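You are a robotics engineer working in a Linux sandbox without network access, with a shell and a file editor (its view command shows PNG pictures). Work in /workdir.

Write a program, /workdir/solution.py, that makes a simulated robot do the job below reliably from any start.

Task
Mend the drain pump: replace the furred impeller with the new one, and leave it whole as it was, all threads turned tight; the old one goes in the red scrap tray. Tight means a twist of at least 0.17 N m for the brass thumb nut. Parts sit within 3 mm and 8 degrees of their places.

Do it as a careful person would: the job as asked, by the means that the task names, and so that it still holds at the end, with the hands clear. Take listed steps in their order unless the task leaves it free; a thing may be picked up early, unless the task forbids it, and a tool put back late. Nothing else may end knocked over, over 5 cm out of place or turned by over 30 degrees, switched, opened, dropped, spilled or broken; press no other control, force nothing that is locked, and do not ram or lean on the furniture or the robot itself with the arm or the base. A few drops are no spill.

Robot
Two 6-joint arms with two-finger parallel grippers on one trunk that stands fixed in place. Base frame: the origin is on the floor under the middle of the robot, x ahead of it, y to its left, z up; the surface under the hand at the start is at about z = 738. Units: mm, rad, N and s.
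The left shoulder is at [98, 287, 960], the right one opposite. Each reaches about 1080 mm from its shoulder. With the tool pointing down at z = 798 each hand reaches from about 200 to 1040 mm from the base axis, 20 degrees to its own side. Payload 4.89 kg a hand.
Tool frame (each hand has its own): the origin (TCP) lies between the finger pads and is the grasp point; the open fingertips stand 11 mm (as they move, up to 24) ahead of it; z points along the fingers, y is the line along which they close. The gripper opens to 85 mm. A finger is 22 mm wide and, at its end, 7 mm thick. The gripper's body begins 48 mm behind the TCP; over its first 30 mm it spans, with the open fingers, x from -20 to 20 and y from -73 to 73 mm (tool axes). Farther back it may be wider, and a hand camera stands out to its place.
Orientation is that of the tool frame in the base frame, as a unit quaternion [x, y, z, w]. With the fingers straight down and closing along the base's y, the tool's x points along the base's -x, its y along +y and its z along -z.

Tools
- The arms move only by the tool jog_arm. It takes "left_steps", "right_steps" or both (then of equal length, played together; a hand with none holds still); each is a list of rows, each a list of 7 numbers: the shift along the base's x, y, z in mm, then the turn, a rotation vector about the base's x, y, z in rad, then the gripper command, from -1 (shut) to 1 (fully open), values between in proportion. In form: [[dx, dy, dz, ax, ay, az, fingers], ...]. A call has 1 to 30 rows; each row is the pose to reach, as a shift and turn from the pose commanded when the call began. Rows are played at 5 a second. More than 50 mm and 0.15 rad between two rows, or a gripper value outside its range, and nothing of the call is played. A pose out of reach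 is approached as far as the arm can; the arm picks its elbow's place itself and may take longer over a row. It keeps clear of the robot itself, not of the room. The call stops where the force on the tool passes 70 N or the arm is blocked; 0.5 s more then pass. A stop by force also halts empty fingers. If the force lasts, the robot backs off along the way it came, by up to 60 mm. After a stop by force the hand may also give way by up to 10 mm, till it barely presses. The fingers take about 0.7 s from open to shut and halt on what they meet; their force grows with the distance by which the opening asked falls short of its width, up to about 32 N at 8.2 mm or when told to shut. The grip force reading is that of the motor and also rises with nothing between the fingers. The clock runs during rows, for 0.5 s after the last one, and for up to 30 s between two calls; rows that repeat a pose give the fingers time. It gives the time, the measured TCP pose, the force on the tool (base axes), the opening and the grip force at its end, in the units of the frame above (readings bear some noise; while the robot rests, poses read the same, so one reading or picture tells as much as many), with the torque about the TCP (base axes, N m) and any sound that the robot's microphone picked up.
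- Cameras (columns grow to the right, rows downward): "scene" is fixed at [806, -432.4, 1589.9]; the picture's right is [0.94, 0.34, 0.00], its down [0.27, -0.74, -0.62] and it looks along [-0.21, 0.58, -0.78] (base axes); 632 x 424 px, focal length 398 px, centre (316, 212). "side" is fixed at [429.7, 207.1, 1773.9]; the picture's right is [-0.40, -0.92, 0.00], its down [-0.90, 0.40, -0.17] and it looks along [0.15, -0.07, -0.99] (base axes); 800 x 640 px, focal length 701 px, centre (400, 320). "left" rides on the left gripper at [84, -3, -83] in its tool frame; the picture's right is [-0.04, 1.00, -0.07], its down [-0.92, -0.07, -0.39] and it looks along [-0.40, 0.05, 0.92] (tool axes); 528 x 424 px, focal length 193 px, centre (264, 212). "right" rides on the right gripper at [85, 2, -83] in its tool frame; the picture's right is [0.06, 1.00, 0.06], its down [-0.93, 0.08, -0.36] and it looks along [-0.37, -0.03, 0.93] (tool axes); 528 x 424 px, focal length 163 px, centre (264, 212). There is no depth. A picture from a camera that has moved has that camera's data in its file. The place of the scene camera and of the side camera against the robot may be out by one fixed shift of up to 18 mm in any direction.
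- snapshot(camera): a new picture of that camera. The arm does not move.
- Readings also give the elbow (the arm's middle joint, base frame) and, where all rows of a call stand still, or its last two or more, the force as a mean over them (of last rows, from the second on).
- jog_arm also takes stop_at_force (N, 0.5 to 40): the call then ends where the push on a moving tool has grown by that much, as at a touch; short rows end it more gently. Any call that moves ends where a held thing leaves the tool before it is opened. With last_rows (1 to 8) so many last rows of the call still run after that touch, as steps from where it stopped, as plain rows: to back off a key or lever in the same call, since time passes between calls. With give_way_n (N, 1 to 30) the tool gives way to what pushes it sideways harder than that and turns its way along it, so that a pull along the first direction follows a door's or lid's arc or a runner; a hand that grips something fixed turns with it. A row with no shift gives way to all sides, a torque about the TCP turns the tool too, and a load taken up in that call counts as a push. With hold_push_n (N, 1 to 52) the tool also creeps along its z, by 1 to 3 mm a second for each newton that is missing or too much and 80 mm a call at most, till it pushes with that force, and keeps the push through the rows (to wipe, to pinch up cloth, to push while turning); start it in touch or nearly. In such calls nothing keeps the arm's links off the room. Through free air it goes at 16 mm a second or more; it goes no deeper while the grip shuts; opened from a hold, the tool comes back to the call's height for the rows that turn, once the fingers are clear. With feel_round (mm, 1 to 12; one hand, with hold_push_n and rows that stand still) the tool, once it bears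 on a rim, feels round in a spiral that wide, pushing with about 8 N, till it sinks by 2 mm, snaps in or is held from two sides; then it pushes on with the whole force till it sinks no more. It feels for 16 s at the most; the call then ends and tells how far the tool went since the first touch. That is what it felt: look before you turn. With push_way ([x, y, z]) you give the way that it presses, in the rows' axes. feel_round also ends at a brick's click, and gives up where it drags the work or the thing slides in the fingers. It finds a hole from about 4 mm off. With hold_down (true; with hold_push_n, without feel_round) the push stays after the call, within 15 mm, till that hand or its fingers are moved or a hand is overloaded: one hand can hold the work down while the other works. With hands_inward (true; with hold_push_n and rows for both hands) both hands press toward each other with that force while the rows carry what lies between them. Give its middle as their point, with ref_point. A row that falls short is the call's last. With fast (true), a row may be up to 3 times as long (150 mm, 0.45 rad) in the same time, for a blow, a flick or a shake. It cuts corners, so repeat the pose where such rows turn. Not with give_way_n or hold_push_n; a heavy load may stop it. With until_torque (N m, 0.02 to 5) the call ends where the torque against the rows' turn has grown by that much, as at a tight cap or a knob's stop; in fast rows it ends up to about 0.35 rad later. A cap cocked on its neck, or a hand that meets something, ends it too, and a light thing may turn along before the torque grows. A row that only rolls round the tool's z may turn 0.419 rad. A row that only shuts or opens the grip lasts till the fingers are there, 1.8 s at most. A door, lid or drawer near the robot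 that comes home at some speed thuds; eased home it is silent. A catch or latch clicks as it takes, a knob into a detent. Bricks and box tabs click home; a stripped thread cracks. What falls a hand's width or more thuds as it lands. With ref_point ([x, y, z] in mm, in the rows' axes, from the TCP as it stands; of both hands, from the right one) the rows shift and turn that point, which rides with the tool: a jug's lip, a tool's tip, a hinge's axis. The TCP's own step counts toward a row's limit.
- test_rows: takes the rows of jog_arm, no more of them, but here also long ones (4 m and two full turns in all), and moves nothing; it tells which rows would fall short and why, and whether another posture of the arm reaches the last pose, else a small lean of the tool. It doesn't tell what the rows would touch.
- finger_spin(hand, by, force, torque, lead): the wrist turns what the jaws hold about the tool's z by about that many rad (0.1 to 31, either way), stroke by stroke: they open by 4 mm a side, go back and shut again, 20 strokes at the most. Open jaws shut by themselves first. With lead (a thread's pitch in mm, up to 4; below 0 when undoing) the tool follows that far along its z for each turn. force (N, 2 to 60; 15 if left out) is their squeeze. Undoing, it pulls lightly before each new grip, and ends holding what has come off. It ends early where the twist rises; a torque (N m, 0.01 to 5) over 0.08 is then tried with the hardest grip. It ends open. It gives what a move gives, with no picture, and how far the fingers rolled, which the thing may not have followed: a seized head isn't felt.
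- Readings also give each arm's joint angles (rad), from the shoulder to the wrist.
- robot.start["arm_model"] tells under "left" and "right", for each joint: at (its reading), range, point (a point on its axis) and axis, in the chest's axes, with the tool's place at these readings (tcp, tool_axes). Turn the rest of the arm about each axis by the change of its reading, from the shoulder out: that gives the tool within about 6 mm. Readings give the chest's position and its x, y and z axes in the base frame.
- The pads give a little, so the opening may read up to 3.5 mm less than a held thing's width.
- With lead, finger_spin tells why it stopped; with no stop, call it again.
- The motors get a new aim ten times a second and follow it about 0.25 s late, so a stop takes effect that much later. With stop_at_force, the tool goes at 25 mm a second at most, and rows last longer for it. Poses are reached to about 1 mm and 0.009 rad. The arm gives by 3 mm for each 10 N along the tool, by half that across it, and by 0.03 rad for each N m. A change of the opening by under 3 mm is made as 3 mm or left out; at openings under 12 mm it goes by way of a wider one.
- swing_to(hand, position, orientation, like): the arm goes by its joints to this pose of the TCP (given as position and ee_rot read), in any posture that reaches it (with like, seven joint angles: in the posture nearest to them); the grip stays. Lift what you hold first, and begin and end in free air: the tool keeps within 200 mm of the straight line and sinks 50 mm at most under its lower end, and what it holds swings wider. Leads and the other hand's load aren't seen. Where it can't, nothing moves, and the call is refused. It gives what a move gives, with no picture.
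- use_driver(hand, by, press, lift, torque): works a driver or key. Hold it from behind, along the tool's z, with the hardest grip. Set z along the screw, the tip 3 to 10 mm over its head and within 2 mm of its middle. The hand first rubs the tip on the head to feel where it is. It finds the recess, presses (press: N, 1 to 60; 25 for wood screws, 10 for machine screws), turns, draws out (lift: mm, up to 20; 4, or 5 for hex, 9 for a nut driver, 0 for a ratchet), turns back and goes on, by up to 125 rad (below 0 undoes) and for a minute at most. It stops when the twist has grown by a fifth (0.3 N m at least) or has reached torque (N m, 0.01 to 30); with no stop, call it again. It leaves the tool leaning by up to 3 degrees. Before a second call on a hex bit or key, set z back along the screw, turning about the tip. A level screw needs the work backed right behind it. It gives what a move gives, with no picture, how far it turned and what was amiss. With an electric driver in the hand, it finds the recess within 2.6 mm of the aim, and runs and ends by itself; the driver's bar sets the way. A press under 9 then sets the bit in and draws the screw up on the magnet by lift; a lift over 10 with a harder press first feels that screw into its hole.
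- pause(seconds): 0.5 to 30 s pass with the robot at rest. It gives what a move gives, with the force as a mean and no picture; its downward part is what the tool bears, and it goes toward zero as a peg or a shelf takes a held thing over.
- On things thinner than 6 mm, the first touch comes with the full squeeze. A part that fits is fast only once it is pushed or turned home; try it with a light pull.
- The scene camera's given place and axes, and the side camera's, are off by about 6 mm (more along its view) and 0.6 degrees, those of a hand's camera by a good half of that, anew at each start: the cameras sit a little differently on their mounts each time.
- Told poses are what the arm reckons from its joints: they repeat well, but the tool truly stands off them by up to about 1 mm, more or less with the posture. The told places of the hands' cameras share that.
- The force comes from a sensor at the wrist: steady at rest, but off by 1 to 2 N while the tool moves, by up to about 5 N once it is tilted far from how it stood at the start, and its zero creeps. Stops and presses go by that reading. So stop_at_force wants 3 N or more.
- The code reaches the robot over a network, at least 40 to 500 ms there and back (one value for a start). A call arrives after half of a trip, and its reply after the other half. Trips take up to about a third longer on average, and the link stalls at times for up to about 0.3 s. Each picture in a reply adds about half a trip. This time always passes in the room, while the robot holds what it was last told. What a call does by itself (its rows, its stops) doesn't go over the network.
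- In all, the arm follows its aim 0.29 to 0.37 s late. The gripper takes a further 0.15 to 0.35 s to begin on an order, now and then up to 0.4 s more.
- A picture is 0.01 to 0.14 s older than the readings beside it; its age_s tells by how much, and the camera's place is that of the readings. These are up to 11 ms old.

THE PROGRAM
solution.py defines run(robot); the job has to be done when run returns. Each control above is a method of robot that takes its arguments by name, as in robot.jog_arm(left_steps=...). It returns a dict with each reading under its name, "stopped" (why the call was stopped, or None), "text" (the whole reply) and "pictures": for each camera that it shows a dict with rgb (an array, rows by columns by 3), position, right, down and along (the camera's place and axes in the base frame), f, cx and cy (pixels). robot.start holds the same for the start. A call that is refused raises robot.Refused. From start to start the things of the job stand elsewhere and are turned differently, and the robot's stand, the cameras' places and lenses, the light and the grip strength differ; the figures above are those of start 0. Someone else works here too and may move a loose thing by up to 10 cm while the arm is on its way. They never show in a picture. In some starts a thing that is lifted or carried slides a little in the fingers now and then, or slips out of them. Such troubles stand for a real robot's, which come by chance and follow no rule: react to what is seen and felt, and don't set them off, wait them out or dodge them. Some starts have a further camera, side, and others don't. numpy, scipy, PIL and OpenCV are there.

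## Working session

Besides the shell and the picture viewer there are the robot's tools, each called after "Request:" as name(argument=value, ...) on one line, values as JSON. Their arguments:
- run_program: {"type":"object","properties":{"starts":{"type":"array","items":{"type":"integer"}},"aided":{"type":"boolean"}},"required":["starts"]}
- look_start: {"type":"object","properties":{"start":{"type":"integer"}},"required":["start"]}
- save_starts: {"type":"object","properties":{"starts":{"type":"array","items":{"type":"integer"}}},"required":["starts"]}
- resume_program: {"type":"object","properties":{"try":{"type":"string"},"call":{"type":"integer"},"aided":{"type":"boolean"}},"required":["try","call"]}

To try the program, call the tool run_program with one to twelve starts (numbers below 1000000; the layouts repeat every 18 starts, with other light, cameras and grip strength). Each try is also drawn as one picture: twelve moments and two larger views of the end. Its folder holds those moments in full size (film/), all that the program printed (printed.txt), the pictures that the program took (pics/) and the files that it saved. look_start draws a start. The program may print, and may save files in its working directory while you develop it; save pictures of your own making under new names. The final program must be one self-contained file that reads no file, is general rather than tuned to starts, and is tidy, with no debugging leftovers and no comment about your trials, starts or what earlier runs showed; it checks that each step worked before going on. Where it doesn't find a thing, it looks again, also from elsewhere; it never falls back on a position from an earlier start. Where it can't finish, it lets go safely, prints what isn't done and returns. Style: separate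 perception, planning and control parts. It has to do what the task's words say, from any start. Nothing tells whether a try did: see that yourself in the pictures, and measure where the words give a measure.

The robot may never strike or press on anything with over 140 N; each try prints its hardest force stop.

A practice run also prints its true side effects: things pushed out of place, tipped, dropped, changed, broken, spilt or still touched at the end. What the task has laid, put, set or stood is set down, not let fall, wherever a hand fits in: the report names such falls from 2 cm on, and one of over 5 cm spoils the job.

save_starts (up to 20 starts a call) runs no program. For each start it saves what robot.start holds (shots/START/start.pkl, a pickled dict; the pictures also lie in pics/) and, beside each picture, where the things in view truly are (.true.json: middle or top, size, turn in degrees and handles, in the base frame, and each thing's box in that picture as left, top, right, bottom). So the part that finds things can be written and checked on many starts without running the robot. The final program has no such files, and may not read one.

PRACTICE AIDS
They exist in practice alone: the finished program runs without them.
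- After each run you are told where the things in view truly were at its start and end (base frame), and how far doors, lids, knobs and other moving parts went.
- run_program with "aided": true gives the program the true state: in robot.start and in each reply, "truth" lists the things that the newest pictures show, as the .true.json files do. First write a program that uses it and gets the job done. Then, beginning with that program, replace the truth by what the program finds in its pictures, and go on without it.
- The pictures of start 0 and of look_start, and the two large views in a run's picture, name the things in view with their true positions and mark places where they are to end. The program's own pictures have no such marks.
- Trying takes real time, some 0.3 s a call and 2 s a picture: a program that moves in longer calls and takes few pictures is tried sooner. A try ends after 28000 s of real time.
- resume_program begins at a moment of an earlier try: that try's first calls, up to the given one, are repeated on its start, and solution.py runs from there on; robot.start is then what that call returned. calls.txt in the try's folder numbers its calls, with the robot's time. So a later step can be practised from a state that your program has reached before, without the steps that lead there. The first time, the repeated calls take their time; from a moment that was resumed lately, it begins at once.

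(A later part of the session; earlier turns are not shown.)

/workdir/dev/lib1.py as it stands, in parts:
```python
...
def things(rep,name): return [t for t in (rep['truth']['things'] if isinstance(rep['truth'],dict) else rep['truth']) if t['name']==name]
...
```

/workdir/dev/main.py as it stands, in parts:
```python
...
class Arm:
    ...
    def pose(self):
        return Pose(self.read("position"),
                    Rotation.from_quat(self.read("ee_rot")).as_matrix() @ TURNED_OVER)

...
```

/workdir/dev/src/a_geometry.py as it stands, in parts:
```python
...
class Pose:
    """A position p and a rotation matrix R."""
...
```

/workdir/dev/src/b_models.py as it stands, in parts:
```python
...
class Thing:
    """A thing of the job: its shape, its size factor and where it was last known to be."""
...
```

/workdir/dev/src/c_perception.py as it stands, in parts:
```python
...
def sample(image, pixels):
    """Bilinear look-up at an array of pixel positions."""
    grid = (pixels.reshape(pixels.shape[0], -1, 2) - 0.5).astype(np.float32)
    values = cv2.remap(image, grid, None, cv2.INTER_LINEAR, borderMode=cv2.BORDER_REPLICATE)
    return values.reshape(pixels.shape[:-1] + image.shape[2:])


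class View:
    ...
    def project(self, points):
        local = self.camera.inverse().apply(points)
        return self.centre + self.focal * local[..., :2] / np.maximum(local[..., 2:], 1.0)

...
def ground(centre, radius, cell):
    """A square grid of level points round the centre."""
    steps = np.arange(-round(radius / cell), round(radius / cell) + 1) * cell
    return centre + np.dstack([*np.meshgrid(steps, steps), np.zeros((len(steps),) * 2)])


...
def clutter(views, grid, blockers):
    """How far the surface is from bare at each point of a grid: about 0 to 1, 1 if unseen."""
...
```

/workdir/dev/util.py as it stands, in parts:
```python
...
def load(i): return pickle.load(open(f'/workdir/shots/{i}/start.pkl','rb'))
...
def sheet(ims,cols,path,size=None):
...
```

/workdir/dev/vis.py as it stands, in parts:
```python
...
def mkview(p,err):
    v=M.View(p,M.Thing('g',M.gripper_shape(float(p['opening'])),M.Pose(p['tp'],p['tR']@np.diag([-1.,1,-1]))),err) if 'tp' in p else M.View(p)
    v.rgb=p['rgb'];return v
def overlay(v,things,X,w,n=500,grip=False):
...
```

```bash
                action(*arguments)
                return True
            except (Setback, self.robot.Refused) as setback:
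                print(f"setback: {setback}")
                self.quietly(self.recover)
        return False

    def quietly(self, action, *arguments):
        try:
            action(*arguments)
        except (Setback, self.robot.Refused) as setback:
            print(f"setback: {setback}")

    def run(self):
        steps = self.steps()
        while steps and self.attempt(*steps[0][1:]):
            steps.pop(0)
        if self.scene.held:
            self.attempt(self.park)
        self.quietly(self.stop_steadying)
        self.attempt(self.withdraw, self.hand)
        if steps:
            print("not done: " + "; ".join(step[0] for step in steps))
        else:
            print("done: new impeller fitted, pump closed and tight, old impeller in the tray")


def run(robot):
    Repair(robot).run()
EOF
python3 - <<'EOF'
s=open('/workdir/dev/src/b_models.py').read()
s=s.replace("        self.corners = np.zeros((0, 3))\n","        self.pieces = []\n")
s=s.replace("        self.corners = np.vstack([self.corners, corners])\n","        self.pieces.append(np.asarray(corners, float))\n")
s=s.replace("            whole.corners = np.vstack([whole.corners, shape.corners + place])\n","            whole.pieces += [corners + place for corners in shape.pieces]\n")
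s=s.replace('''    def edges(self, points, tangents''','''    @property
    def corners(self):
        return np.vstack(self.pieces)

    def edges(self, points, tangents''')
s=s.replace('''    def outline(self, eye):''','''    def pieces(self):
        return [self.point(corners) for corners in self.shape.pieces]

    def outline(self, eye):''')
open('/workdir/dev/src/b_models.py','w').write(s)
s=open('/workdir/dev/src/c_perception.py').read()
s=s.replace('''    def track_pump(self, views, radius=0):
        """Follow the pump and its parts; with a radius, search that far if it has been moved."""''','''    def track_pump(self, views, centre, radius):
        """Follow the pump and its parts; if it has been moved, search round the centre."""''')
s=s.replace('''        if merit < self.SURE and radius:
            places = [pump.middle, *spots(pump, views, radius, 3, blockers)]''','''        if merit < self.SURE:
            places = [pump.middle, *spots(self.guess(pump, centre), views, radius, 3, blockers)]''')
s=s.replace('''        if merit >= self.SURE:
            thing.pose = pose
        return merit >= self.SURE
''','''        if merit < self.SURE:
            return False
        thing.pose = pose
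        if pose.tilt < 0.1:
            thing.pose = Pose.facing(thing.middle - thing.size * thing.shape.height * UP, pose.yaw)
        return True
''')
s=s.replace('''        tilt = 0.1 if thing.pose.tilt > 0.1 else 0.0
        if not tilt:
            guess.pose = Pose(thing.middle - thing.size * thing.shape.height * UP,
                              turn(thing.pose.yaw * UP))
''','''        tilt = 0.1 if thing.pose.tilt > 0.1 else 0.0
''')
s=s.replace("CALIBRATION_SLACK = (0.05, 4, 4, 4, 0.008, 0.008, 0.008)","CALIBRATION_SLACK = (0.05, 4, 4, 0, 0.008, 0.008, 0.008)")
open('/workdir/dev/src/c_perception.py','w').write(s)
EOF
cat > debug.py <<'EOF'


# ---------------------------------------------------------------- development wrapper
import pickle, time, traceback
np.set_printoptions(suppress=True, precision=1, linewidth=200)
_LOG = open('log.txt', 'w'); _S = dict(n=0, pics=0, truth=[], job=None, clock=0)
_NAMES = {'pump': 'pump motor', 'housing': 'pump housing', 'thumb nut': 'brass thumb nut', 'scrap tray': 'red scrap tray'}
def _log(*a): _LOG.write(' '.join(map(str, a)) + '\n'); _LOG.flush()
def print(*a): _log('PRINT', _S['n'], *a)
def _true(t, pose=None):
    pose = pose or t.pose
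    c = [x for x in _S['truth'] if x['name'] == _NAMES.get(t.name, t.name)]
    if not c or pose is None: return f'{t.name} {None if pose is None else (pose.p, round(np.degrees(pose.yaw)), round(np.degrees(pose.tilt)))}'
    g = min(c, key=lambda x: length(np.array(x['centre']) - t.at(pose).middle)); C = t.at(pose).corners
    mid = (C.min(0) + C.max(0)) / 2 if pose.tilt > .1 else pose.p
    d = np.array([*(mid[:2] - g['centre'][:2]), C[:, 2].min() - g['foot_top_z'][0]])
    return f"{t.name} {pose.p} err {d} yaw {np.degrees(wrap(pose.yaw - np.radians(g['yaw']), t.shape.period or 1e-6)):.1f} tilt {np.degrees(pose.tilt):.0f}/{g['tilt']}"
class _Robot:
    def __init__(s, r): s.r = r; s.start = r.start; s.Refused = r.Refused
    def __getattr__(s, name):
        def call(**k):
            rep = getattr(s.r, name)(**k); _S['n'] += 1; _S['clock'] = rep.get('clock', _S['clock'])
            if name == 'snapshot':
                t = rep.get('truth') or []; _S['truth'] = t['things'] if isinstance(t, dict) else t
                j = _S['job']; p = dict(rep['pictures'][k['camera']]); p['rgb'] = cv2.imencode('.png', p['rgb'])[1]
                a = [x for x in (j.hand, j.helper) if x.side == k['camera']]
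                if a: p.update(tp=a[0].pose.p, tR=a[0].pose.R @ TURNED_OVER, opening=a[0].opening, err=a[0].camera_error.copy())
                p.update(truth=_S['truth'], things=[(t.name, t.pose.p, t.pose.R, t.size, t in j.scene.fitted, t is j.scene.held) for t in j.scene.others()])
                pickle.dump(p, open(f"v_{_S['n']:04d}.pkl", 'wb')); _log(' ', _S['n'], 'snap', k['camera'])
            else:
                h = 'left' if 'left_steps' in k or k.get('hand') == 'left' else 'right'; rows = k.get(h + '_steps', [[0] * 7])
                txt = [l[:160] for l in rep['text'].split('\n') if not l.startswith(('left', 'right', 'chest', 'clock', 'truth'))]
                _log(' ', _S['n'], f"t{rep['clock']:.0f}", h[0], len(rows), np.array(rows[-1]), *[f'{a}={b:.2g}' for a, b in k.items() if isinstance(b, (int, float))], '->', np.array(rep[h + '_position']), f"w{rep[h + '_joint angles'][6]:.2f}", 'F', np.array(rep[h + '_contact_force']), 'T', rep[h + '_torque'][2], 'o', rep[h + '_opening'], 'g', rep[h + '_finger_force'], *txt)
            return rep
        return call
def _wrap(cls, name, after):
    f = getattr(cls, name)
    def g(self, *a, **k):
        t0 = time.process_time(); r = f(self, *a, **k); _log('SEE', _S['n'], name, f"{time.process_time() - t0:.1f}s", after(self, r, *a)); return r
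    setattr(cls, name, g)
_ag = lambda s, t, v: '%.2f' % agreement(t, v, s.others(t, s.held))[0] if t.pose is not None else '-'
_pump = lambda s, r, v, *a: f'{r} ' + ' | '.join(_ag(s, t, v) + ' ' + _true(t) for t in [s.motor, *s.outer_parts()])
_wrap(Scene, 'sight_pump', lambda s, r, v, *a: f'{r} {_true(s.motor)}')
_wrap(Scene, 'calibrate', lambda s, r, v: _pump(s, r, v) + f' k {s.motor.size:.4f} {v[0].error[:3]} {1000 * v[0].error[3:]}')
_wrap(Scene, 'track_pump', _pump)
_wrap(Scene, 'find', lambda s, r, t, v, *a: f'{r} {_ag(s, t, v)} {_true(t)}')
_wrap(Scene, 'confirm', lambda s, r, t, v, *a: f'{r} {_ag(s, t, v[-1:])} {_true(t)}')
_wrap(Scene, 'see_held', lambda s, r, v, *a: f'believed {_true(s.held)} | seen ' + ('None' if r is None else f'{agreement(s.held.at(r), [v])[0]:.2f} {_true(s.held, r)} inhand {(v.gripper.pose.inverse() @ r).p}'))
_attempt = Repair.attempt
def _att(self, action, *a):
    _log('STEP', _S['n'], f"t{_S['clock']:.0f}", action.__name__); return _attempt(self, action, *a)
Repair.attempt = _att
def run(robot):
    import builtins
    _S['job'] = job = Repair(_Robot(robot))
    try: job.run()
    except Exception: _log('PRINT CRASH', traceback.format_exc())
    builtins.print(''.join(l[6:130].rstrip() + '\n' for l in open('log.txt') if l.startswith('PRINT'))[-700:])
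EOF
cat > mk.sh <<'EOF'
#!/bin/bash
cd /workdir/dev && cat src/*.py > main.py && python3 -m pyflakes main.py 2>/dev/null; cat main.py debug.py $1 > ../solution.py && (cd /tmp && python3 -c "import runpy;runpy.run_path('/workdir/solution.py')") && wc -l main.py
EOF
chmod +x mk.sh; ./mk.sh
```

```text
1664 main.py
```

Request:
run_program(starts=[1], aided=true)

```text
start 1: the program ran to its end; ended at 1169 s after 652 calls; force stops 0; side effects: none; picture: runs/014_start1/film.png
truly, at the start (base frame, mm): pump motor middle [661.0, 319.0, 815.0], turned -111.0 degrees; pump housing middle [661.0, 319.0, 856.0], turned -111.0 degrees; new impeller middle [598.0, 87.0, 771.0], turned 31.0 degrees; brass thumb nut middle [706.0, 302.0, 869.0], turned -111.0 degrees; brass thumb nut middle [653.0, 368.0, 870.0], turned 4.0 degrees; brass thumb nut middle [622.0, 289.0, 870.0], turned 24.0 degrees; furred impeller middle [661.0, 319.0, 844.0], turned -111.0 degrees; drain scrap top [623.0, -55.0, 762.0], turned 178.0 degrees; red scrap tray middle [623.0, -55.0, 771.0], turned 178.0 degrees; drain pump work board middle [636.0, 272.0, 752.0], turned -84.0 degrees
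truly, at the end (base frame, mm): pump motor middle [666.0, 325.0, 815.0], turned -127.0 degrees; pump housing middle [666.0, 325.0, 855.0], turned -128.0 degrees; new impeller middle [666.0, 325.0, 844.0], turned 53.0 degrees; brass thumb nut middle [705.0, 295.0, 869.0], turned 63.0 degrees; brass thumb nut middle [672.0, 373.0, 869.0], turned 135.0 degrees; brass thumb nut middle [620.0, 306.0, 869.0], turned 56.0 degrees; furred impeller middle [619.0, -45.0, 775.0], turned -19.0 degrees; drain scrap top [623.0, -54.0, 762.0], turned 178.0 degrees; drain pump work board middle [637.0, 272.0, 752.0], turned -84.0 degrees; red scrap tray middle [623.0, -54.0, 771.0], turned 178.0 degrees; drain pump leaflet middle [909.0, 325.0, 879.0], turned -85.0 degrees
207 setback: the right hand did not get where it was sent
288 setback: the new impeller has slid in the fingers
563 thumb nut tightened to 0.44 N m
598 thumb nut tightened to 0.34 N m
637 thumb nut tightened to 0.60 N m
641 setback: the right hand did not get where it was sent
652 done: new impeller fitted, pump closed and tight, old impeller in the tray
```

```bash
cd /workdir/runs/014_start1 && grep -E '^(STEP|SEE|PRINT)' log.txt | sed -E 's/ tilt 0\/0//g; s/thumb nut/nut/g; s/ yaw -?0.0 / /g; s/ +/ /g' | awk '/track_pump/{n++; if(n%4!=1){split($0,a,"|"); print a[1]; next}} {print}' | cut -c1-400 | head -100
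```

```text
STEP 0 t0 survey
SEE 1 sight_pump 17.3s True pump (array([656.8, 318.9, 760.6]), -114, 0)
SEE 5 sight_pump 12.6s True pump [659.9 318.2 763.4] err [-1.1 -0.8 5.4] yaw -0.2
SEE 13 calibrate 0.8s True 0.75 pump [660.8 319.7 755.8] err [-0.2 0.7 -2.2] yaw -0.9 | 0.75 housing [661.3 319.4 827.3] err [ 0.3 0.4 -0.7] yaw -0.9 tilt 0/1 | 0.78 nut [706.3 301.3 858.4] err [ 0.3 -0.7 -1.6] | 0.79 nut [653.7 368.3 859.7] err [ 0.7 0.3 -1.3] | 0.80 nut [622. 289.3 859.7] err [-0. 0.3 -1.3] k 1.0639 [0.2 3.3 0. ] [-3.6 -4.2 4.8]
STEP 13 t46 touch_pump
SEE 17 track_pump 0.5s True 0.75 pump [660.8 319.5 755.8] err [-0.2 0.5 -2.2] yaw -0.9 | 0.74 housing [661.4 319.4 827.3] err [ 0.4 0.4 -0.7] yaw -0.9 tilt 0/1 | 0.80 nut [706.4 301.3 858.4] err [ 0.4 -0.7 -1.6] | 0.76 nut [653.7 368.2 859.7] err [ 0.7 0.2 -1.3] | 0.67 nut [622. 289.1 859.4] err [ 0. 0.1 -1.6] yaw 0.0
SEE 24 track_pump 0.4s True 0.77 pump [660.9 319.5 757.1] err [-0.1 0.5 -0.9] yaw -0.9 
STEP 24 t62 draw_pump_in
STEP 24 t62 remove_nut
SEE 28 track_pump 0.4s True 0.75 pump [661. 319.6 757.1] err [-0. 0.6 -0.9] yaw -0.8 
SEE 39 track_pump 0.4s True 0.70 pump [661. 319.5 757.1] err [-0. 0.5 -0.9] yaw -0.9 
SEE 41 confirm 0.0s True 0.66 nut [706.4 301.5 859.5] err [ 0.4 -0.5 -0.5] yaw 0.0
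SEE 85 see_held 0.0s believed nut [706.5 301.2 881.8] err [ 0.5 0.2 -1.2] | seen 0.79 nut [705.7 301.4 881.7] err [-0.3 0.4 -1.4] tilt 1/0 inhand [ 0.1 0. -33.9]
STEP 91 t203 remove_nut
SEE 96 track_pump 0.4s True 0.71 pump [661. 319.8 757.1] err [-0. -0.2 -0.9] yaw -0.9 | 0.75 housing [661.6 319.8 827.9] err [-0.4 0.8 -1.1] yaw -0.6 | 0.72 nut [653.9 368.7 861. ] err [0.9 0.7 0. ] | 0.68 nut [622.3 289.5 860.6] err [ 0.3 0.5 -0.4] yaw 0.0
SEE 98 confirm 0.0s True 0.69 nut [653.8 368.6 861.3] err [0.8 0.6 0.3] yaw -0.0
SEE 132 see_held 0.0s believed nut [653.2 368.9 882.3] err [ 0.2 -0.1 0.2] | seen 0.73 nut [653.6 368.9 881.9] err [ 0.6 -0.1 -0.4] tilt 3/0 inhand [ -0.3 -0.1 -33.3]
STEP 138 t300 remove_nut
SEE 143 track_pump 0.3s True 0.72 pump [660.9 320.6 757.1] err [-0.1 0.6 -0.9] yaw -0.6 
SEE 145 confirm 0.0s True 0.71 nut [622.5 289.7 861. ] err [ 0.5 0.7 -0. ] yaw 0.0
SEE 179 see_held 0.0s believed nut [622.8 289.2 882.3] err [ 0.8 -0.8 1.3] | seen 0.74 nut [622.6 289.5 882.1] err [ 0.6 -0.5 0.8] tilt 3/0 inhand [ -0.1 -0.2 -33.3]
STEP 185 t397 remove_housing
SEE 190 track_pump 0.3s True 0.73 pump [660.7 320.5 757.1] err [ 0.7 0.5 -0.9] yaw -0.7 
SEE 192 confirm 0.0s True 0.77 housing [661.1 320.1 828.1] err [ 0.1 0.1 -0.9] yaw -0.4
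SEE 199 see_held 0.0s believed housing [661. 320.2 861.5] err [ 0. 0.2 -0.5] yaw -0.4 | seen 0.80 housing [662. 320.3 860.3] err [ 1. 0.3 -2.1] tilt 1/0 inhand [ 1. 0. -63.1]
STEP 205 t431 scrap_old
PRINT 207 setback: the right hand did not get where it was sent
SEE 217 find 0.6s True 0.95 scrap tray [625. -54.2 752.6] err [ 2. 0.8 -5.4] yaw -0.7
SEE 221 track_pump 0.3s True 0.83 pump [660.7 320.3 757.1] err [ 0.7 0.3 -0.9] yaw -0.7 
SEE 223 confirm 0.0s True 0.67 furred impeller [660.6 320.3 829.9] err [ 0.6 0.3 -1.1] yaw -0.6
SEE 239 see_held 0.0s believed furred impeller [660.2 320.6 856.8] err [ 0.2 -0.4 -1.3] yaw -0.7 | seen 0.60 furred impeller [660.5 321.1 856.8] err [ 0.5 0.1 -1.3] yaw -0.5 inhand [ -0.4 -0. -39.9]
SEE 247 find 0.4s True 0.91 scrap tray [622.5 -54.1 752.7] err [-0.5 0.9 -5.3] yaw -0.3
SEE 257 find 0.7s True 0.93 scrap tray [622.7 -54.3 753.3] err [-0.3 0.7 -4.7] yaw -0.5
SEE 257 find 0.4s True 0.69 furred impeller [619.2 -45.2 760.4] err [ 0.2 0.8 -1.6] yaw -1.0
STEP 257 t518 fit_new
SEE 265 find 1.6s False - new impeller None
SEE 269 find 0.5s True 0.72 new impeller [618.1 -46. 760.3] err [ 20.1 -133. 2.3] yaw 39.2
SEE 273 find 0.5s True 0.76 new impeller [599.7 87.9 757.2] err [ 1.7 0.9 -0.8] yaw -0.2
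SEE 275 confirm 0.0s True 0.53 new impeller [599.5 87.8 757.2] err [ 1.5 0.8 -0.8] yaw -0.3
SEE 281 see_held 0.0s believed new impeller [599.7 88. 782.5] err [ 1.7 0. -0.6] yaw -0.3 | seen 0.49 new impeller [598.7 88.2 781.3] err [ 0.7 0.2 -1.8] inhand [ -0.9 -0. -40.5]
SEE 286 track_pump 0.3s True 0.83 pump [660.7 320.2 757.1] err [ 0.7 0.2 -0.9] yaw -0.8
SEE 288 see_held 0.0s believed new impeller [661.3 320.8 864.3] err [ 0.3 -0.2 -1.8] yaw -0.7 | seen 0.65 new impeller [660.3 320.5 865.7] err [-0.7 -0.5 -0.4] yaw -0.5 inhand [ -1.9 0.1 -39.1]
PRINT 288 setback: the new impeller has slid in the fingers
SEE 289 see_held 0.0s believed new impeller [660.3 320.5 865.7] err [-0.7 -0.5 -0.4] yaw -0.5 | seen 0.63 new impeller [660.4 320.5 865.9] err [-0.6 -0.5 -0.2] yaw -0.5 inhand [ -1.8 0.1 -38.9]
SEE 300 find 0.6s True 0.64 new impeller [520.7 459.7 757.1] err [-0.3 0.7 -0.9] yaw 0.5
SEE 302 confirm 0.0s True 0.68 new impeller [520.9 459.6 757.4] err [-0.1 0.6 -0.6] yaw -0.2
SEE 308 see_held 0.0s believed new impeller [520.8 459.8 781.9] err [ 0.8 -0.2 -0.1] yaw -0.2 | seen 0.50 new impeller [520.2 459.7 781.9] err [ 0.2 -0.3 -0.2] yaw 0.1 inhand [ -0.7 0.1 -39.7]
SEE 313 track_pump 0.2s True 0.81 pump [660.5 320.6 757.1] err [ 0.5 0.6 -0.9] yaw -0.6
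SEE 315 see_held 0.0s believed new impeller [661.2 321. 864.4] err [ 0.2 0. -0.6] yaw -0.6 | seen 0.67 new impeller [660.5 320.9 864.5] err [-0.5 -0.1 -0.6] yaw -0.5 inhand [ -0.8 0.2 -39.6]
SEE 341 track_pump 0.3s True 0.83 pump [660.5 320.2 757.1] err [ 0.5 0.2 -0.9] yaw -0.7 
SEE 341 confirm 0.0s True 0.76 new impeller [660.4 320.3 830.2] err [ 0.4 0.3 -1. ] tilt 1/0
STEP 341 t651 fit_housing
SEE 345 find 3.0s True 0.82 housing [390. 344.7 745.5] err [-0. 0.7 -1.5] yaw -0.5
SEE 347 confirm 0.1s True 0.86 housing [390.1 344.7 745.6] err [ 0.1 0.7 -1.4] yaw -0.5
SEE 353 see_held 0.0s believed housing [389.7 344.7 770.2] err [-0.3 0.7 -0.9] yaw -0.5 | seen 0.84 housing [390.5 345. 770.2] err [ 0.5 1. -1.1] yaw -0.4 tilt 1/0 inhand [ 1.3 -0. -62. ]
SEE 358 track_pump 0.3s True 0.75 pump [660.5 320.4 757.1] err [ 0.5 0.4 -0.9] yaw -0.6 
SEE 360 see_held 0.0s believed housing [660.5 320.8 868.1] err [0.5 0.8 0. ] yaw -0.7 tilt 0/1 | seen 0.79 housing [660.4 320.8 867.9] err [ 0.4 0.8 -0.3] yaw -0.5 tilt 0/1 inhand [ 1.2 0. -62.2]
SEE 372 track_pump 0.3s True 0.77 pump [660.5 320.3 757.1] err [ 0.5 0.3 -0.9] yaw -0.7 | 0.80 housing [660.4 320.8 828. ] err [-0.6 0.8 -1.1] yaw -0.1
SEE 372 confirm 0.0s True 0.78 housing [660.4 320.8 828. ] err [-0.6 0.8 -1.1] yaw -0.1
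STEP 372 t699 fit_nut
SEE 376 track_pump 0.3s True 0.77 pump [660.6 320.2 757.1] err [ 0.6 0.2 -0.9] yaw -0.7 
SEE 387 track_pump 0.3s True 0.73 pump [660.7 320.3 757.1] err [ 0.7 0.3 -0.9] yaw -0.6 
SEE 391 find 0.7s True 0.87 nut [663.8 488.3 757.4] err [-0.2 0.3 -0.6] yaw -0.0
SEE 393 confirm 0.0s True 0.85 nut [663.8 488.4 757.8] err [-0.2 0.4 -0.2] yaw -0.0
SEE 399 see_held 0.0s believed nut [663.4 488.8 782.7] err [ 0.4 -0.2 -0.3] | seen 0.79 nut [663.6 488.8 782.6] err [ 0.6 -0.2 -0.4] inhand [ 0.4 -0.1 -33.6]
SEE 404 track_pump 0.3s True 0.73 pump [660.6 320.5 757.1] err [-0.4 0.5 -0.9] yaw -0.6 
SEE 406 see_held 0.0s believed nut [706.1 302.2 885.5] err [0.1 0.2 0.5] | seen 0.79 nut [706.4 302.4 885.3] err [0.4 0.4 0.1] tilt 2/0 inhand [ 0.2 -0.3 -33.7]
STEP 443 t835 fit_nut
SEE 448 find 0.8s True 0.87 nut [718.1 527. 757.4] err [ 0.1 -0. -0.6] yaw 0.0
SEE 450 confirm 0.0s True 0.84 nut [718.2 527. 758.1] err [ 0.2 -0. 0.1] yaw -0.0
SEE 456 see_held 0.0s believed nut [718.2 526.8 782.8] err [ 0.2 -0.2 -0.2] | seen 0.78 nut [717.5 526.7 782.5] err [-0.5 -0.3 -0.8] tilt 3/0 inhand [ -0.7 0.1 -33.7]
SEE 461 track_pump 0.3s True 0.71 pump [661. 320.2 757.1] err [ 0. 0.2 -0.9] yaw -0.5 | 0.70 housing [662.2 320.3 828.5] err [0.2 0.3 0.4] yaw -0.8 tilt 0/1 | 0.85 nut [706.9 302.1 859.8] err [-0.1 0.1 -0.2] yaw -0.0
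SEE 463 see_held 0.0s believed nut [653.7 368.7 885. ] err [-0.3 -0.3 -0. ] | seen 0.69 nut [653.4 368.9 884. ] err [-0.6 -0.1 -1.2] tilt 2/0 inhand [ 0.4 -0.1 -34.4]
STEP 496 t939 fit_nut
SEE 501 find 0.6s True 0.86 nut [520.8 378.2 757.2] err [-0.2 0.2 -0.8] yaw -0.0
SEE 503 confirm 0.0s True 0.86 nut [520.8 378.1 757.7] err [-0.2 0.1 -0.3] yaw -0.0
SEE 509 see_held 0.0s believed nut [520.6 378.1 782.5] err [-0.4 0.1 -0.5] | seen 0.82 nut [520.5 378.3 782.7] err [-0.5 0.3 -0.3] tilt 1/0 inhand [ 0. 0.2 -33.3]
SEE 514 track_pump 0.4s True 0.71 pump [661.2 320.5 757.1] err [ 0.2 0.5 -0.9] yaw -0.9 
SEE 516 see_held 0.0s believed nut [621.8 290. 885.2] err [-0.2 -0. 0.1] | seen 0.71 nut [621.9 290.1 885.1] err [-0.1 0.1 -0. ] tilt 1/0 inhand [ 0. -0.2 -33.6]
STEP 549 t1043 tighten
SEE 553 track_pump 0.5s True 0.70 pump [660.8 320.4 757.1] err [-0.2 0.4 -0.9] yaw -0.2 
SEE 555 confirm 0.0s True 0.71 nut [706.5 302.1 859.7] err [ 0.5 0.1 -0.3] yaw -0.0
PRINT 563 nut tightened to 0.44 N m
STEP 565 t1065 tighten
SEE 570 track_pump 0.5s True 0.72 pump [663.8 327.2 757.1] err [-0.2 0.2 -0.9] yaw -0.7 
SEE 572 confirm 0.0s True 0.72 nut [665. 376.5 860.5] err [ 0. 0.5 -0.5] yaw -0.0
PRINT 598 nut tightened to 0.34 N m
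STEP 600 t1102 tighten
SEE 605 track_pump 0.5s True 0.73 pump [663.6 327.5 757.1] err [-0.4 0.5 -0.9] yaw -0.7 | 0.74 housing [664.2 328.3 828. ] err [-0.8 0.3 -0.1] yaw -0.8 | 0.80 nut [705.7 301.9 859.5] err [-0.3 -0.1 -0.5] | 0.78 nut [665.1 376.7 860.1] err [0.1 0.7 0.1] | 0.67 nut [620.3 304.2 860.2] err [-0.7 0.2 -0.8] yaw 0.0
SEE 607 confirm 0.0s True 0.73 nut [620.4 304.2 860. ] err [-0.6 0.2 -1. ] yaw 0.0
PRINT 637 nut tightened to 0.60 N m
STEP 639 t1147 return_pump
PRINT 641 setback: the right hand did not get where it was sent
STEP 643 t1153 inspect
SEE 647 track_pump 0.5s True 0.71 pump [665.8 324.3 757.1] err [-0.2 -0.7 -0.9] yaw -1.2 
SEE 647 confirm 0.0s True 0.77 housing [666.4 325.4 827.8] err [ 0.4 0.4 -0.3] yaw -0.4
SEE 647 confirm 0.0s True 0.79 nut [704.9 294.3 859.5] err [-0.1 -0.7 -0.5] yaw -0.0
SEE 647 confirm 0.0s True 0.73 nut [672.6 373.4 860.2] err [0.6 0.4 0.2] yaw 0.0
SEE 647 confirm 0.0s True 0.77 nut [620.2 306. 859.6] err [ 0.2 0. -0.4] yaw 0.0
SEE 651 find 0.7s True 0.93 scrap tray [622.7 -53.6 753.1] err [-0.3 0.4 -4.9] yaw -0.7
```

View /workdir/runs/014_start1/film.png

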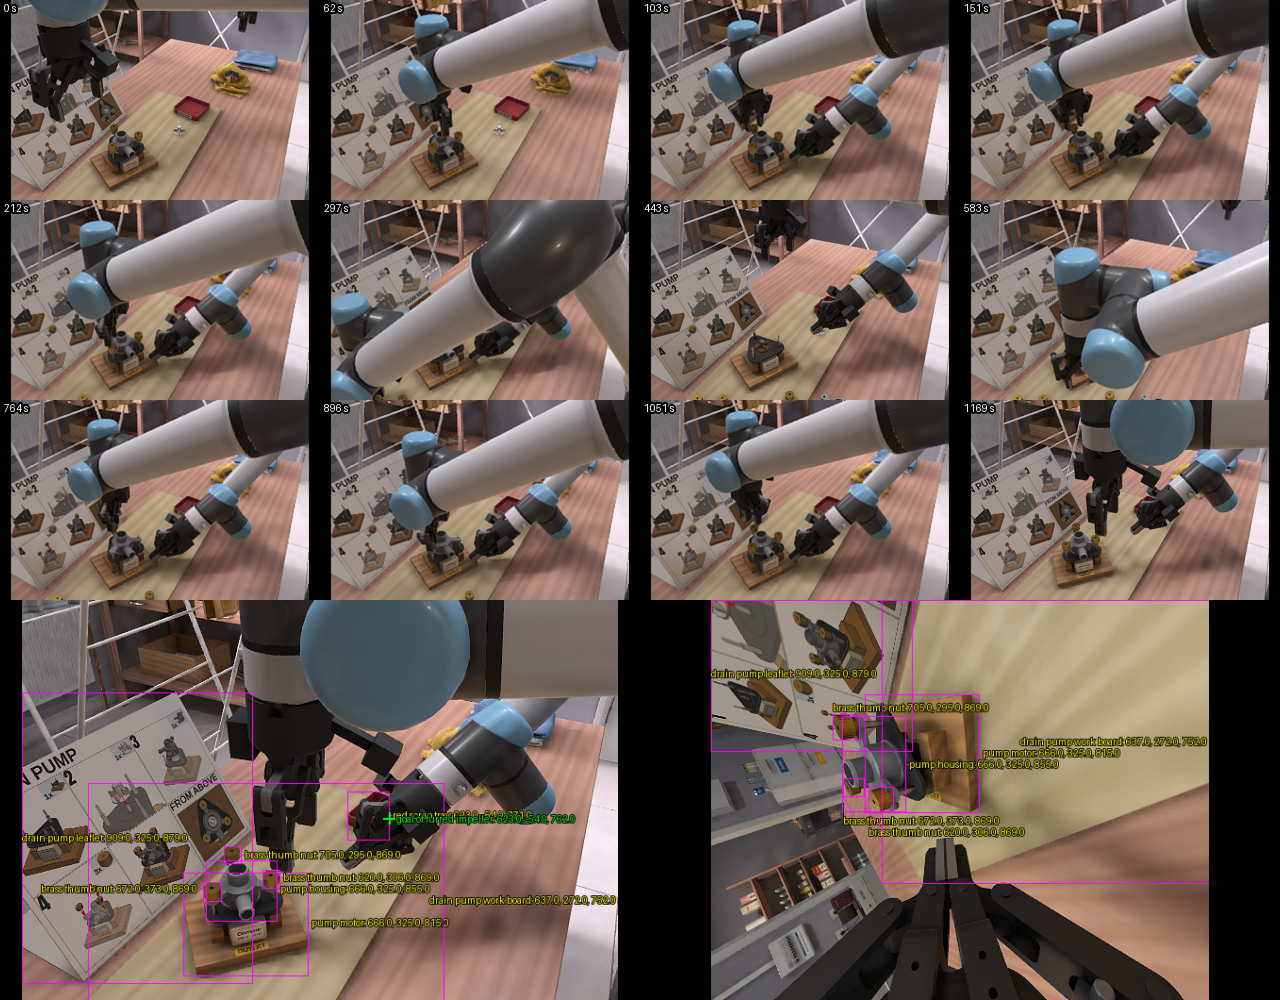

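```bash
cd /workdir/runs/014_start1 && cat > /workdir/dev/lg.sh <<'EOF'
#!/bin/bash
# lg.sh run from to
awk -v a=$2 -v b=$3 '{n=($1~/^[0-9]+$/)?$1:$2} n>=a&&n<=b&&$2!="snap"' /workdir/runs/$1/log.txt | sed -E 's/ tilt 0\/0//g; s/thumb nut/nut/g; s/ +/ /g; s/\[ /[/g; s/ \]/]/g; s/-?0\. /0 /g; s/\. / /g; s/\.\]/]/g; s/stopped in row ([0-9]+) \([a-z]+ hand\):/STOP \1/; s/; the commanded pose.*//' | cut -c1-${4:-190}
EOF
chmod +x /workdir/dev/lg.sh; L=/workdir/dev/lg.sh; $L 014_start1 18 20; $L 014_start1 29 35; $L 014_start1 205 208 400; $L 014_start1 406 420;  $L 014_start1 436 442; $L 014_start1 558 564; $L 014_start1 575 598 | awk '{printf "%s %s | ", $(NF-10), $(NF-4)" "$(NF-2)}'; echo; $L 014_start1 610 637 | awk '{printf "%s %s | ", $(NF-10), $(NF-4)" "$(NF-2)}'
```

```text
 18 t53 l 4 [0.6 -0.3 0.5 0 0 -1 -0.5] -> [661.3 318.9 918.9] w0.00 F [-0.1 -0.4 0.2] T -0.01 o 20.0 g 0.1
 19 t57 l 29 [0 0 -28 0 0 0 -0.5] stop_at_force=4 -> [661.7 319 906.6] w0.00 F [-0.3 -0.3 0.6] T 0.0 o 20.0 g 0.2 STOP 16 the force on the tool changed by as much as was asked
 20 t58 l 2 [0 0 13.5 0 0 0 -0.5] -> [661.5 319 920.2] w0.00 F [0.1 -0.1 -0.5] T -0.02 o 20.0 g 0.1
 29 t73 r 28 [74.8 666.1 -250.3 -0.6 -1.1 2.5 -1] -> [564.3 245.8 829.7] w-1.68 F [-1.5 1.6 0.5] T -0.33 o 0.0 g 55.4
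 30 t75 r 7 [14.5 17.8 -26.3 0 0 0 -1] stop_at_force=8 -> [578.7 263.1 803.7] w-1.68 F [-1 2.2 0.8] T -0.32 o 0.0 g 55.2
 31 t76 r 2 [0 0 0 0 0 0 -1] -> [578.8 263.1 803.8] w-1.68 F [-1.1 1.8 0.9] T -0.3 o 0.0 g 55.2
 32 t78 r 11 [0 0 -16 0 0 0 -1] stop_at_force=5 -> [579.4 263.9 797.5] w-1.68 F [-0.8 2 0.5] T -0.28 o 0.0 g 55.1 STOP 8 the force on the tool changed by as much as was asked
 33 t80 r 5 [0 0 -4 0 0 0 -1] -> [579.4 263.8 797.5] w-1.68 F [-1.7 1 7.5] T -0.3 o 0.0 g 55.1
 34 t81 r 4 [0 0 -2.8 0 0 0 -1] -> [579.3 263.7 797.4] w-1.68 F [-2.1 0.5 12.8] T -0.31 o 0.0 g 55.2
 35 t82 r 3 [0 0 -1 0 0 0 -1] -> [579.3 263.7 797.4] w-1.68 F [-2.3 0.5 14] T -0.32 o 0.0 g 54.9
 205 t431 l 4 [0.3 0.1 25 0 0 0 0.2] -> [390.2 344.6 833.9] w-0.00 F [-0.1 -0.3 -0.5] T -0.03 o 49.1 g 0.0
STEP 205 t431 scrap_old
 206 t432 r 6 [0 0 15.7 0 0 0 -1] -> [579.1 263.8 813] w-1.68 F [-1.7 2.6 -0.1] T -0.43 o 0.0 g 55.6
 207 t434 r 4 [-43.4 -53.4 78 0 0 0 -1] -> [536 210.5 890.9] w-1.69 F [-1.7 2.3 -0.2] T -0.41 o 0.0 g 55.9
PRINT 207 setback: the right hand did not get where it was sent
 208 t435 l 1 [0 0 0 0 0 0 0.4] -> [390.3 344.7 833.7] w-0.00 F [0 -0.7 -0.6] T -0.02 o 59.1 g 0.0
SEE 406 see_held 0.0s believed nut [706.1 302.2 885.5] err [0.1 0.2 0.5] yaw -0.0 | seen 0.79 nut [706.4 302.4 885.3] err [0.4 0.4 0.1] yaw 0.0 tilt 2/0 inhand [0.2 -0.3 -33.7]
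 407 t750 l 4 [0 0 -9 0 0 0 -1] -> [706.4 302.1 909.9] w2.80 F [0.2 -0.7 -0.8] T 0.03 o 24.0 g 70.6
 408 t753 l 18 [0 0 -20.7 0 0 0 -1] stop_at_force=4 -> [706.4 302.4 898.7] w2.80 F [0.5 -0.8 -0.2] T 0.01 o 24.0 g 69.4 STOP 13 the force on the tool changed by as much as was asked
 409 t754 l 3 [0 0 -1.5 0 0 0 -1] -> [706.4 302.4 898.7] w2.80 F [-0.5 -0.6 3.9] T 0.01 o 24.0 g 69.6
 410 t757 l 14 [0 0 -0.7 0 0 -5.6 -1] until_torque=0.15 -> [706.7 302.5 897.9] w-2.79 F [-0.7 -2.1 4.9] T 0.04 o 24.0 g 69.4
 411 t759 l 3 [0 0 1.5 0 0 0 -1] -> [706.7 302.6 897.9] w-2.80 F [1.5 -2.8 -1.4] T -0.01 o 24.0 g 69.5
 412 t760 l 4 [0 0 2.5 0 0 0 -1] -> [706.6 302.6 898] w-2.80 F [-0.4 -1.4 -4.7] T 0.02 o 24.0 g 69.9
 413 t762 l 4 [0 0 -2.5 0 0 0 -1] -> [706.7 302.5 897.9] w-2.80 F [-0.1 -1.2 0.1] T 0.04 o 24.0 g 69.7
 414 t764 l 1 [0 0 0 0 0 0 -0.2] -> [706.7 302.6 897.9] w-2.80 F [-0.1 -1.6 -0.4] T 0.01 o 32.7 g 0.2
 415 t768 l 17 [0 0 0 0 0 5.6 -0.2] -> [706.7 302.7 897.9] w2.80 F [0.4 -0.9 -0.6] T 0.01 o 32.7 g 0.1
 416 t769 l 1 [0 0 0 0 0 0 -1] -> [706.7 302.6 898] w2.80 F [0.2 -1.2 -0.6] T 0.02 o 24.3 g 69.5
 417 t773 l 14 [0 0 -0.7 0 0 -5.6 -1] until_torque=0.15 -> [706.6 302.5 897.3] w-2.80 F [0.6 -1.2 0] T 0.03 o 24.3 g 69.4
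 418 t774 l 1 [0 0 0 0 0 0 -0.2] -> [706.6 302.5 897.3] w-2.80 F [0.2 -1.2 -0.1] T 0.02 o 33.2 g 0.0
 419 t778 l 17 [0 0 0 0 0 5.6 -0.2] -> [706.6 302.5 897] w2.80 F [0.2 -0.9 -0.8] T 0.02 o 33.2 g 0.1
 420 t779 l 1 [0 0 0 0 0 0 -1] -> [706.6 302.5 897.1] w2.80 F [0 -0.8 -0.8] T 0.02 o 24.3 g 69.7
 436 t820 l 1 [0 0 0 0 0 0 -1] -> [706.8 302.5 893.9] w2.80 F [0.2 -1.5 -0.6] T -0.01 o 23.2 g 69.6
 437 t824 l 14 [0 0 -0.7 0 0 -5.6 -1] until_torque=0.18 -> [706.6 302.5 893.3] w-2.80 F [0.3 -1.2 -0.4] T -0.01 o 23.2 g 70.4
 438 t825 l 1 [0 0 0 0 0 0 -0.2] -> [706.6 302.5 893.3] w-2.80 F [0.3 -1.7 -0.2] T 0.01 o 32.7 g 0.1
 439 t829 l 17 [0 0 0 0 0 5.6 -0.2] -> [706.6 302.6 893] w2.80 F [0.4 -0.9 -0.3] T 0.0 o 32.7 g 0.0
 440 t830 l 1 [0 0 0 0 0 0 -1] -> [706.6 302.6 893.1] w2.80 F [0.8 -1 0.2] T 0.01 o 23.5 g 69.6
 441 t832 l 14 [0 0 -0.7 0 0 -5.6 -1] until_torque=0.15 -> [706.7 302.4 892.8] w0.54 F [0.5 -0.2 -0.7] T -0.05 o 23.5 g 69.5 STOP 7 the torque grew by the amount asked
 442 t834 l 1 [0 0 0 0 0 0 -0.2] -> [706.7 302.4 892.8] w0.54 F [0.3 -1.2 -0.7] T 0.03 o 33.5 g 0.0
 558 t1055 l 2 [0 0 0 0 0 0 -0.2] -> [706.8 301.9 892.9] w1.51 F [0 -0.9 -0.5] T 0.02 o 32.7 g 0.0
 559 t1057 l 1 [0 0 0 0 0 0 -1] -> [706.5 301.9 893] w1.50 F [-0.4 -0.8 0.1] T 0.03 o 24.3 g 69.4
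 560 t1058 l 1 [0 0 0 0 0 0 -0.2] -> [706.5 301.9 892.9] w1.50 F [0.4 -1.2 0.1] T 0.02 o 33.2 g 0.0
 561 t1060 l 4 [0 0 0 0 0 0 -0.2] -> [706.5 301.9 893] w1.50 F [-0.1 -0.8 0.1] T 0.02 o 33.2 g 0.0
 562 t1061 l 1 [0 0 0 0 0 0 -1] -> [706.5 301.8 893] w1.50 F [0.9 -1.1 0.5] T 0.05 o 24.3 g 69.4
 563 t1062 l 1 [0 0 0 0 0 -0.3 -1] -> [705.8 301.7 893.1] w1.23 F [-4.3 -2.4 0.7] T 0.46 o 24.3 g 70.3
PRINT 563 nut tightened to 0.44 N m
 564 t1063 l 1 [0 0 0 0 0 0 -0.2] -> [706.7 302.1 893] w1.20 F [-0.2 -1.2 -0.1] T 0.02 o 34.0 g 0.0
w1.50 0.03 33.2 | w1.50 0.03 24.3 | w1.50 0.02 32.7 | w1.50 0.02 32.7 | w1.50 0.02 24.3 | w1.21 0.13 24.3 | w1.09 0.08 24.3 | w0.79 0.1 24.3 | w0.49 0.13 24.3 | w0.37 0.12 24.3 | w0.07 0.13 24.3 | w-0.05 0.15 24.3 | w-0.17 0.16 24.3 | w-0.29 0.14 24.3 | w-0.41 0.13 24.3 | w-0.53 0.13 24.3 | w-0.64 0.14 24.3 | w-0.77 0.15 24.3 | w-0.89 0.26 24.3 | w-1.00 0.18 24.3 | w-1.12 0.23 24.3 | w-1.24 0.21 24.3 | w-1.36 0.18 24.3 | w-1.48 0.36 24.3 | 
w1.50 0.03 32.7 | w1.50 0.03 22.7 | w1.50 0.03 32.7 | w1.50 0.02 32.7 | w1.50 0.04 22.7 | w1.21 0.09 22.7 | w0.91 0.1 22.7 | w0.61 0.11 22.7 | w0.31 0.19 22.7 | w0.19 0.18 22.7 | w0.07 0.17 22.7 | w-0.05 0.17 22.7 | w-0.17 0.23 22.7 | w-0.29 0.18 22.7 | w-0.41 0.22 22.7 | w-0.53 0.19 22.7 | w-0.65 0.23 22.7 | w-0.77 0.16 22.7 | w-0.89 0.19 22.7 | w-1.01 0.18 22.7 | w-1.12 0.2 22.7 | w-1.25 0.29 22.7 | w-1.36 0.29 22.7 | w-1.49 0.28 22.7 | w-1.50 0.01 32.4 | w1.51 0.03 32.7 | w1.51 -0.08 23.5 | w1.22 0.63 23.5 | awk: cmd. line:1: (FILENAME=- FNR=25) fatal: attempt to access field -2
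awk: cmd. line:1: (FILENAME=- FNR=29) fatal: attempt to access field -2
```

```bash
cd /workdir/dev && cat >> vis.py <<'EOF'
SH={'pump':M.MOTOR,'housing':M.HOUSING,'thumb nut':M.NUT,'furred impeller':M.OLD_IMPELLER,'new impeller':M.NEW_IMPELLER,'scrap tray':M.TRAY}
def shot(run,n):
    p=pickle.load(open(f'/workdir/runs/{run}/v_{n:04d}.pkl','rb'));p['rgb']=cv2.imdecode(p['rgb'],1)
    v=mkview(p,p.get('err'));v.p=p;v.things=[]
    for name,P,R,k,fitted,held in p['things']:
        t=M.Thing(name,SH[name],M.Pose(P,R),k);t.fitted=fitted;t.held=held;v.things.append(t)
    return v
def shots(run,a=0,b=9999): return [n for n in sorted(int(f[-8:-4]) for f in glob.glob(f'/workdir/runs/{run}/v_[0-9]*.pkl')) if a<=n<=b]
def named(v,n): return [t for t in v.things if t.name==n]
EOF
cat > t5.py <<'EOF'
from vis import *
r='014_start1';V=[shot(r,n) for n in shots(r,186,190)];T=V[-1].things
g=M.ground(T[0].pose.p,300,3);c=M.clutter(V,g,T)
ims=[M.sample(v.rgb,v.project(M.ground(T[0].pose.p,300,1.2))) for v in V]+[(np.clip(c*2,0,1)*255).astype(np.uint8)]
v=shot(r,257);t=named(v,'scrap tray');ims.append(overlay(v,t,t[0].middle,90))
for n in (275,281):
    v=shot(r,n);t=named(v,'new impeller');ims.append(overlay(v,t,t[0].middle,35,grip=True))
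sheet(ims,3,'a.png',(500,500))
EOF
python3 t5.py
```

```text
(no output)
```

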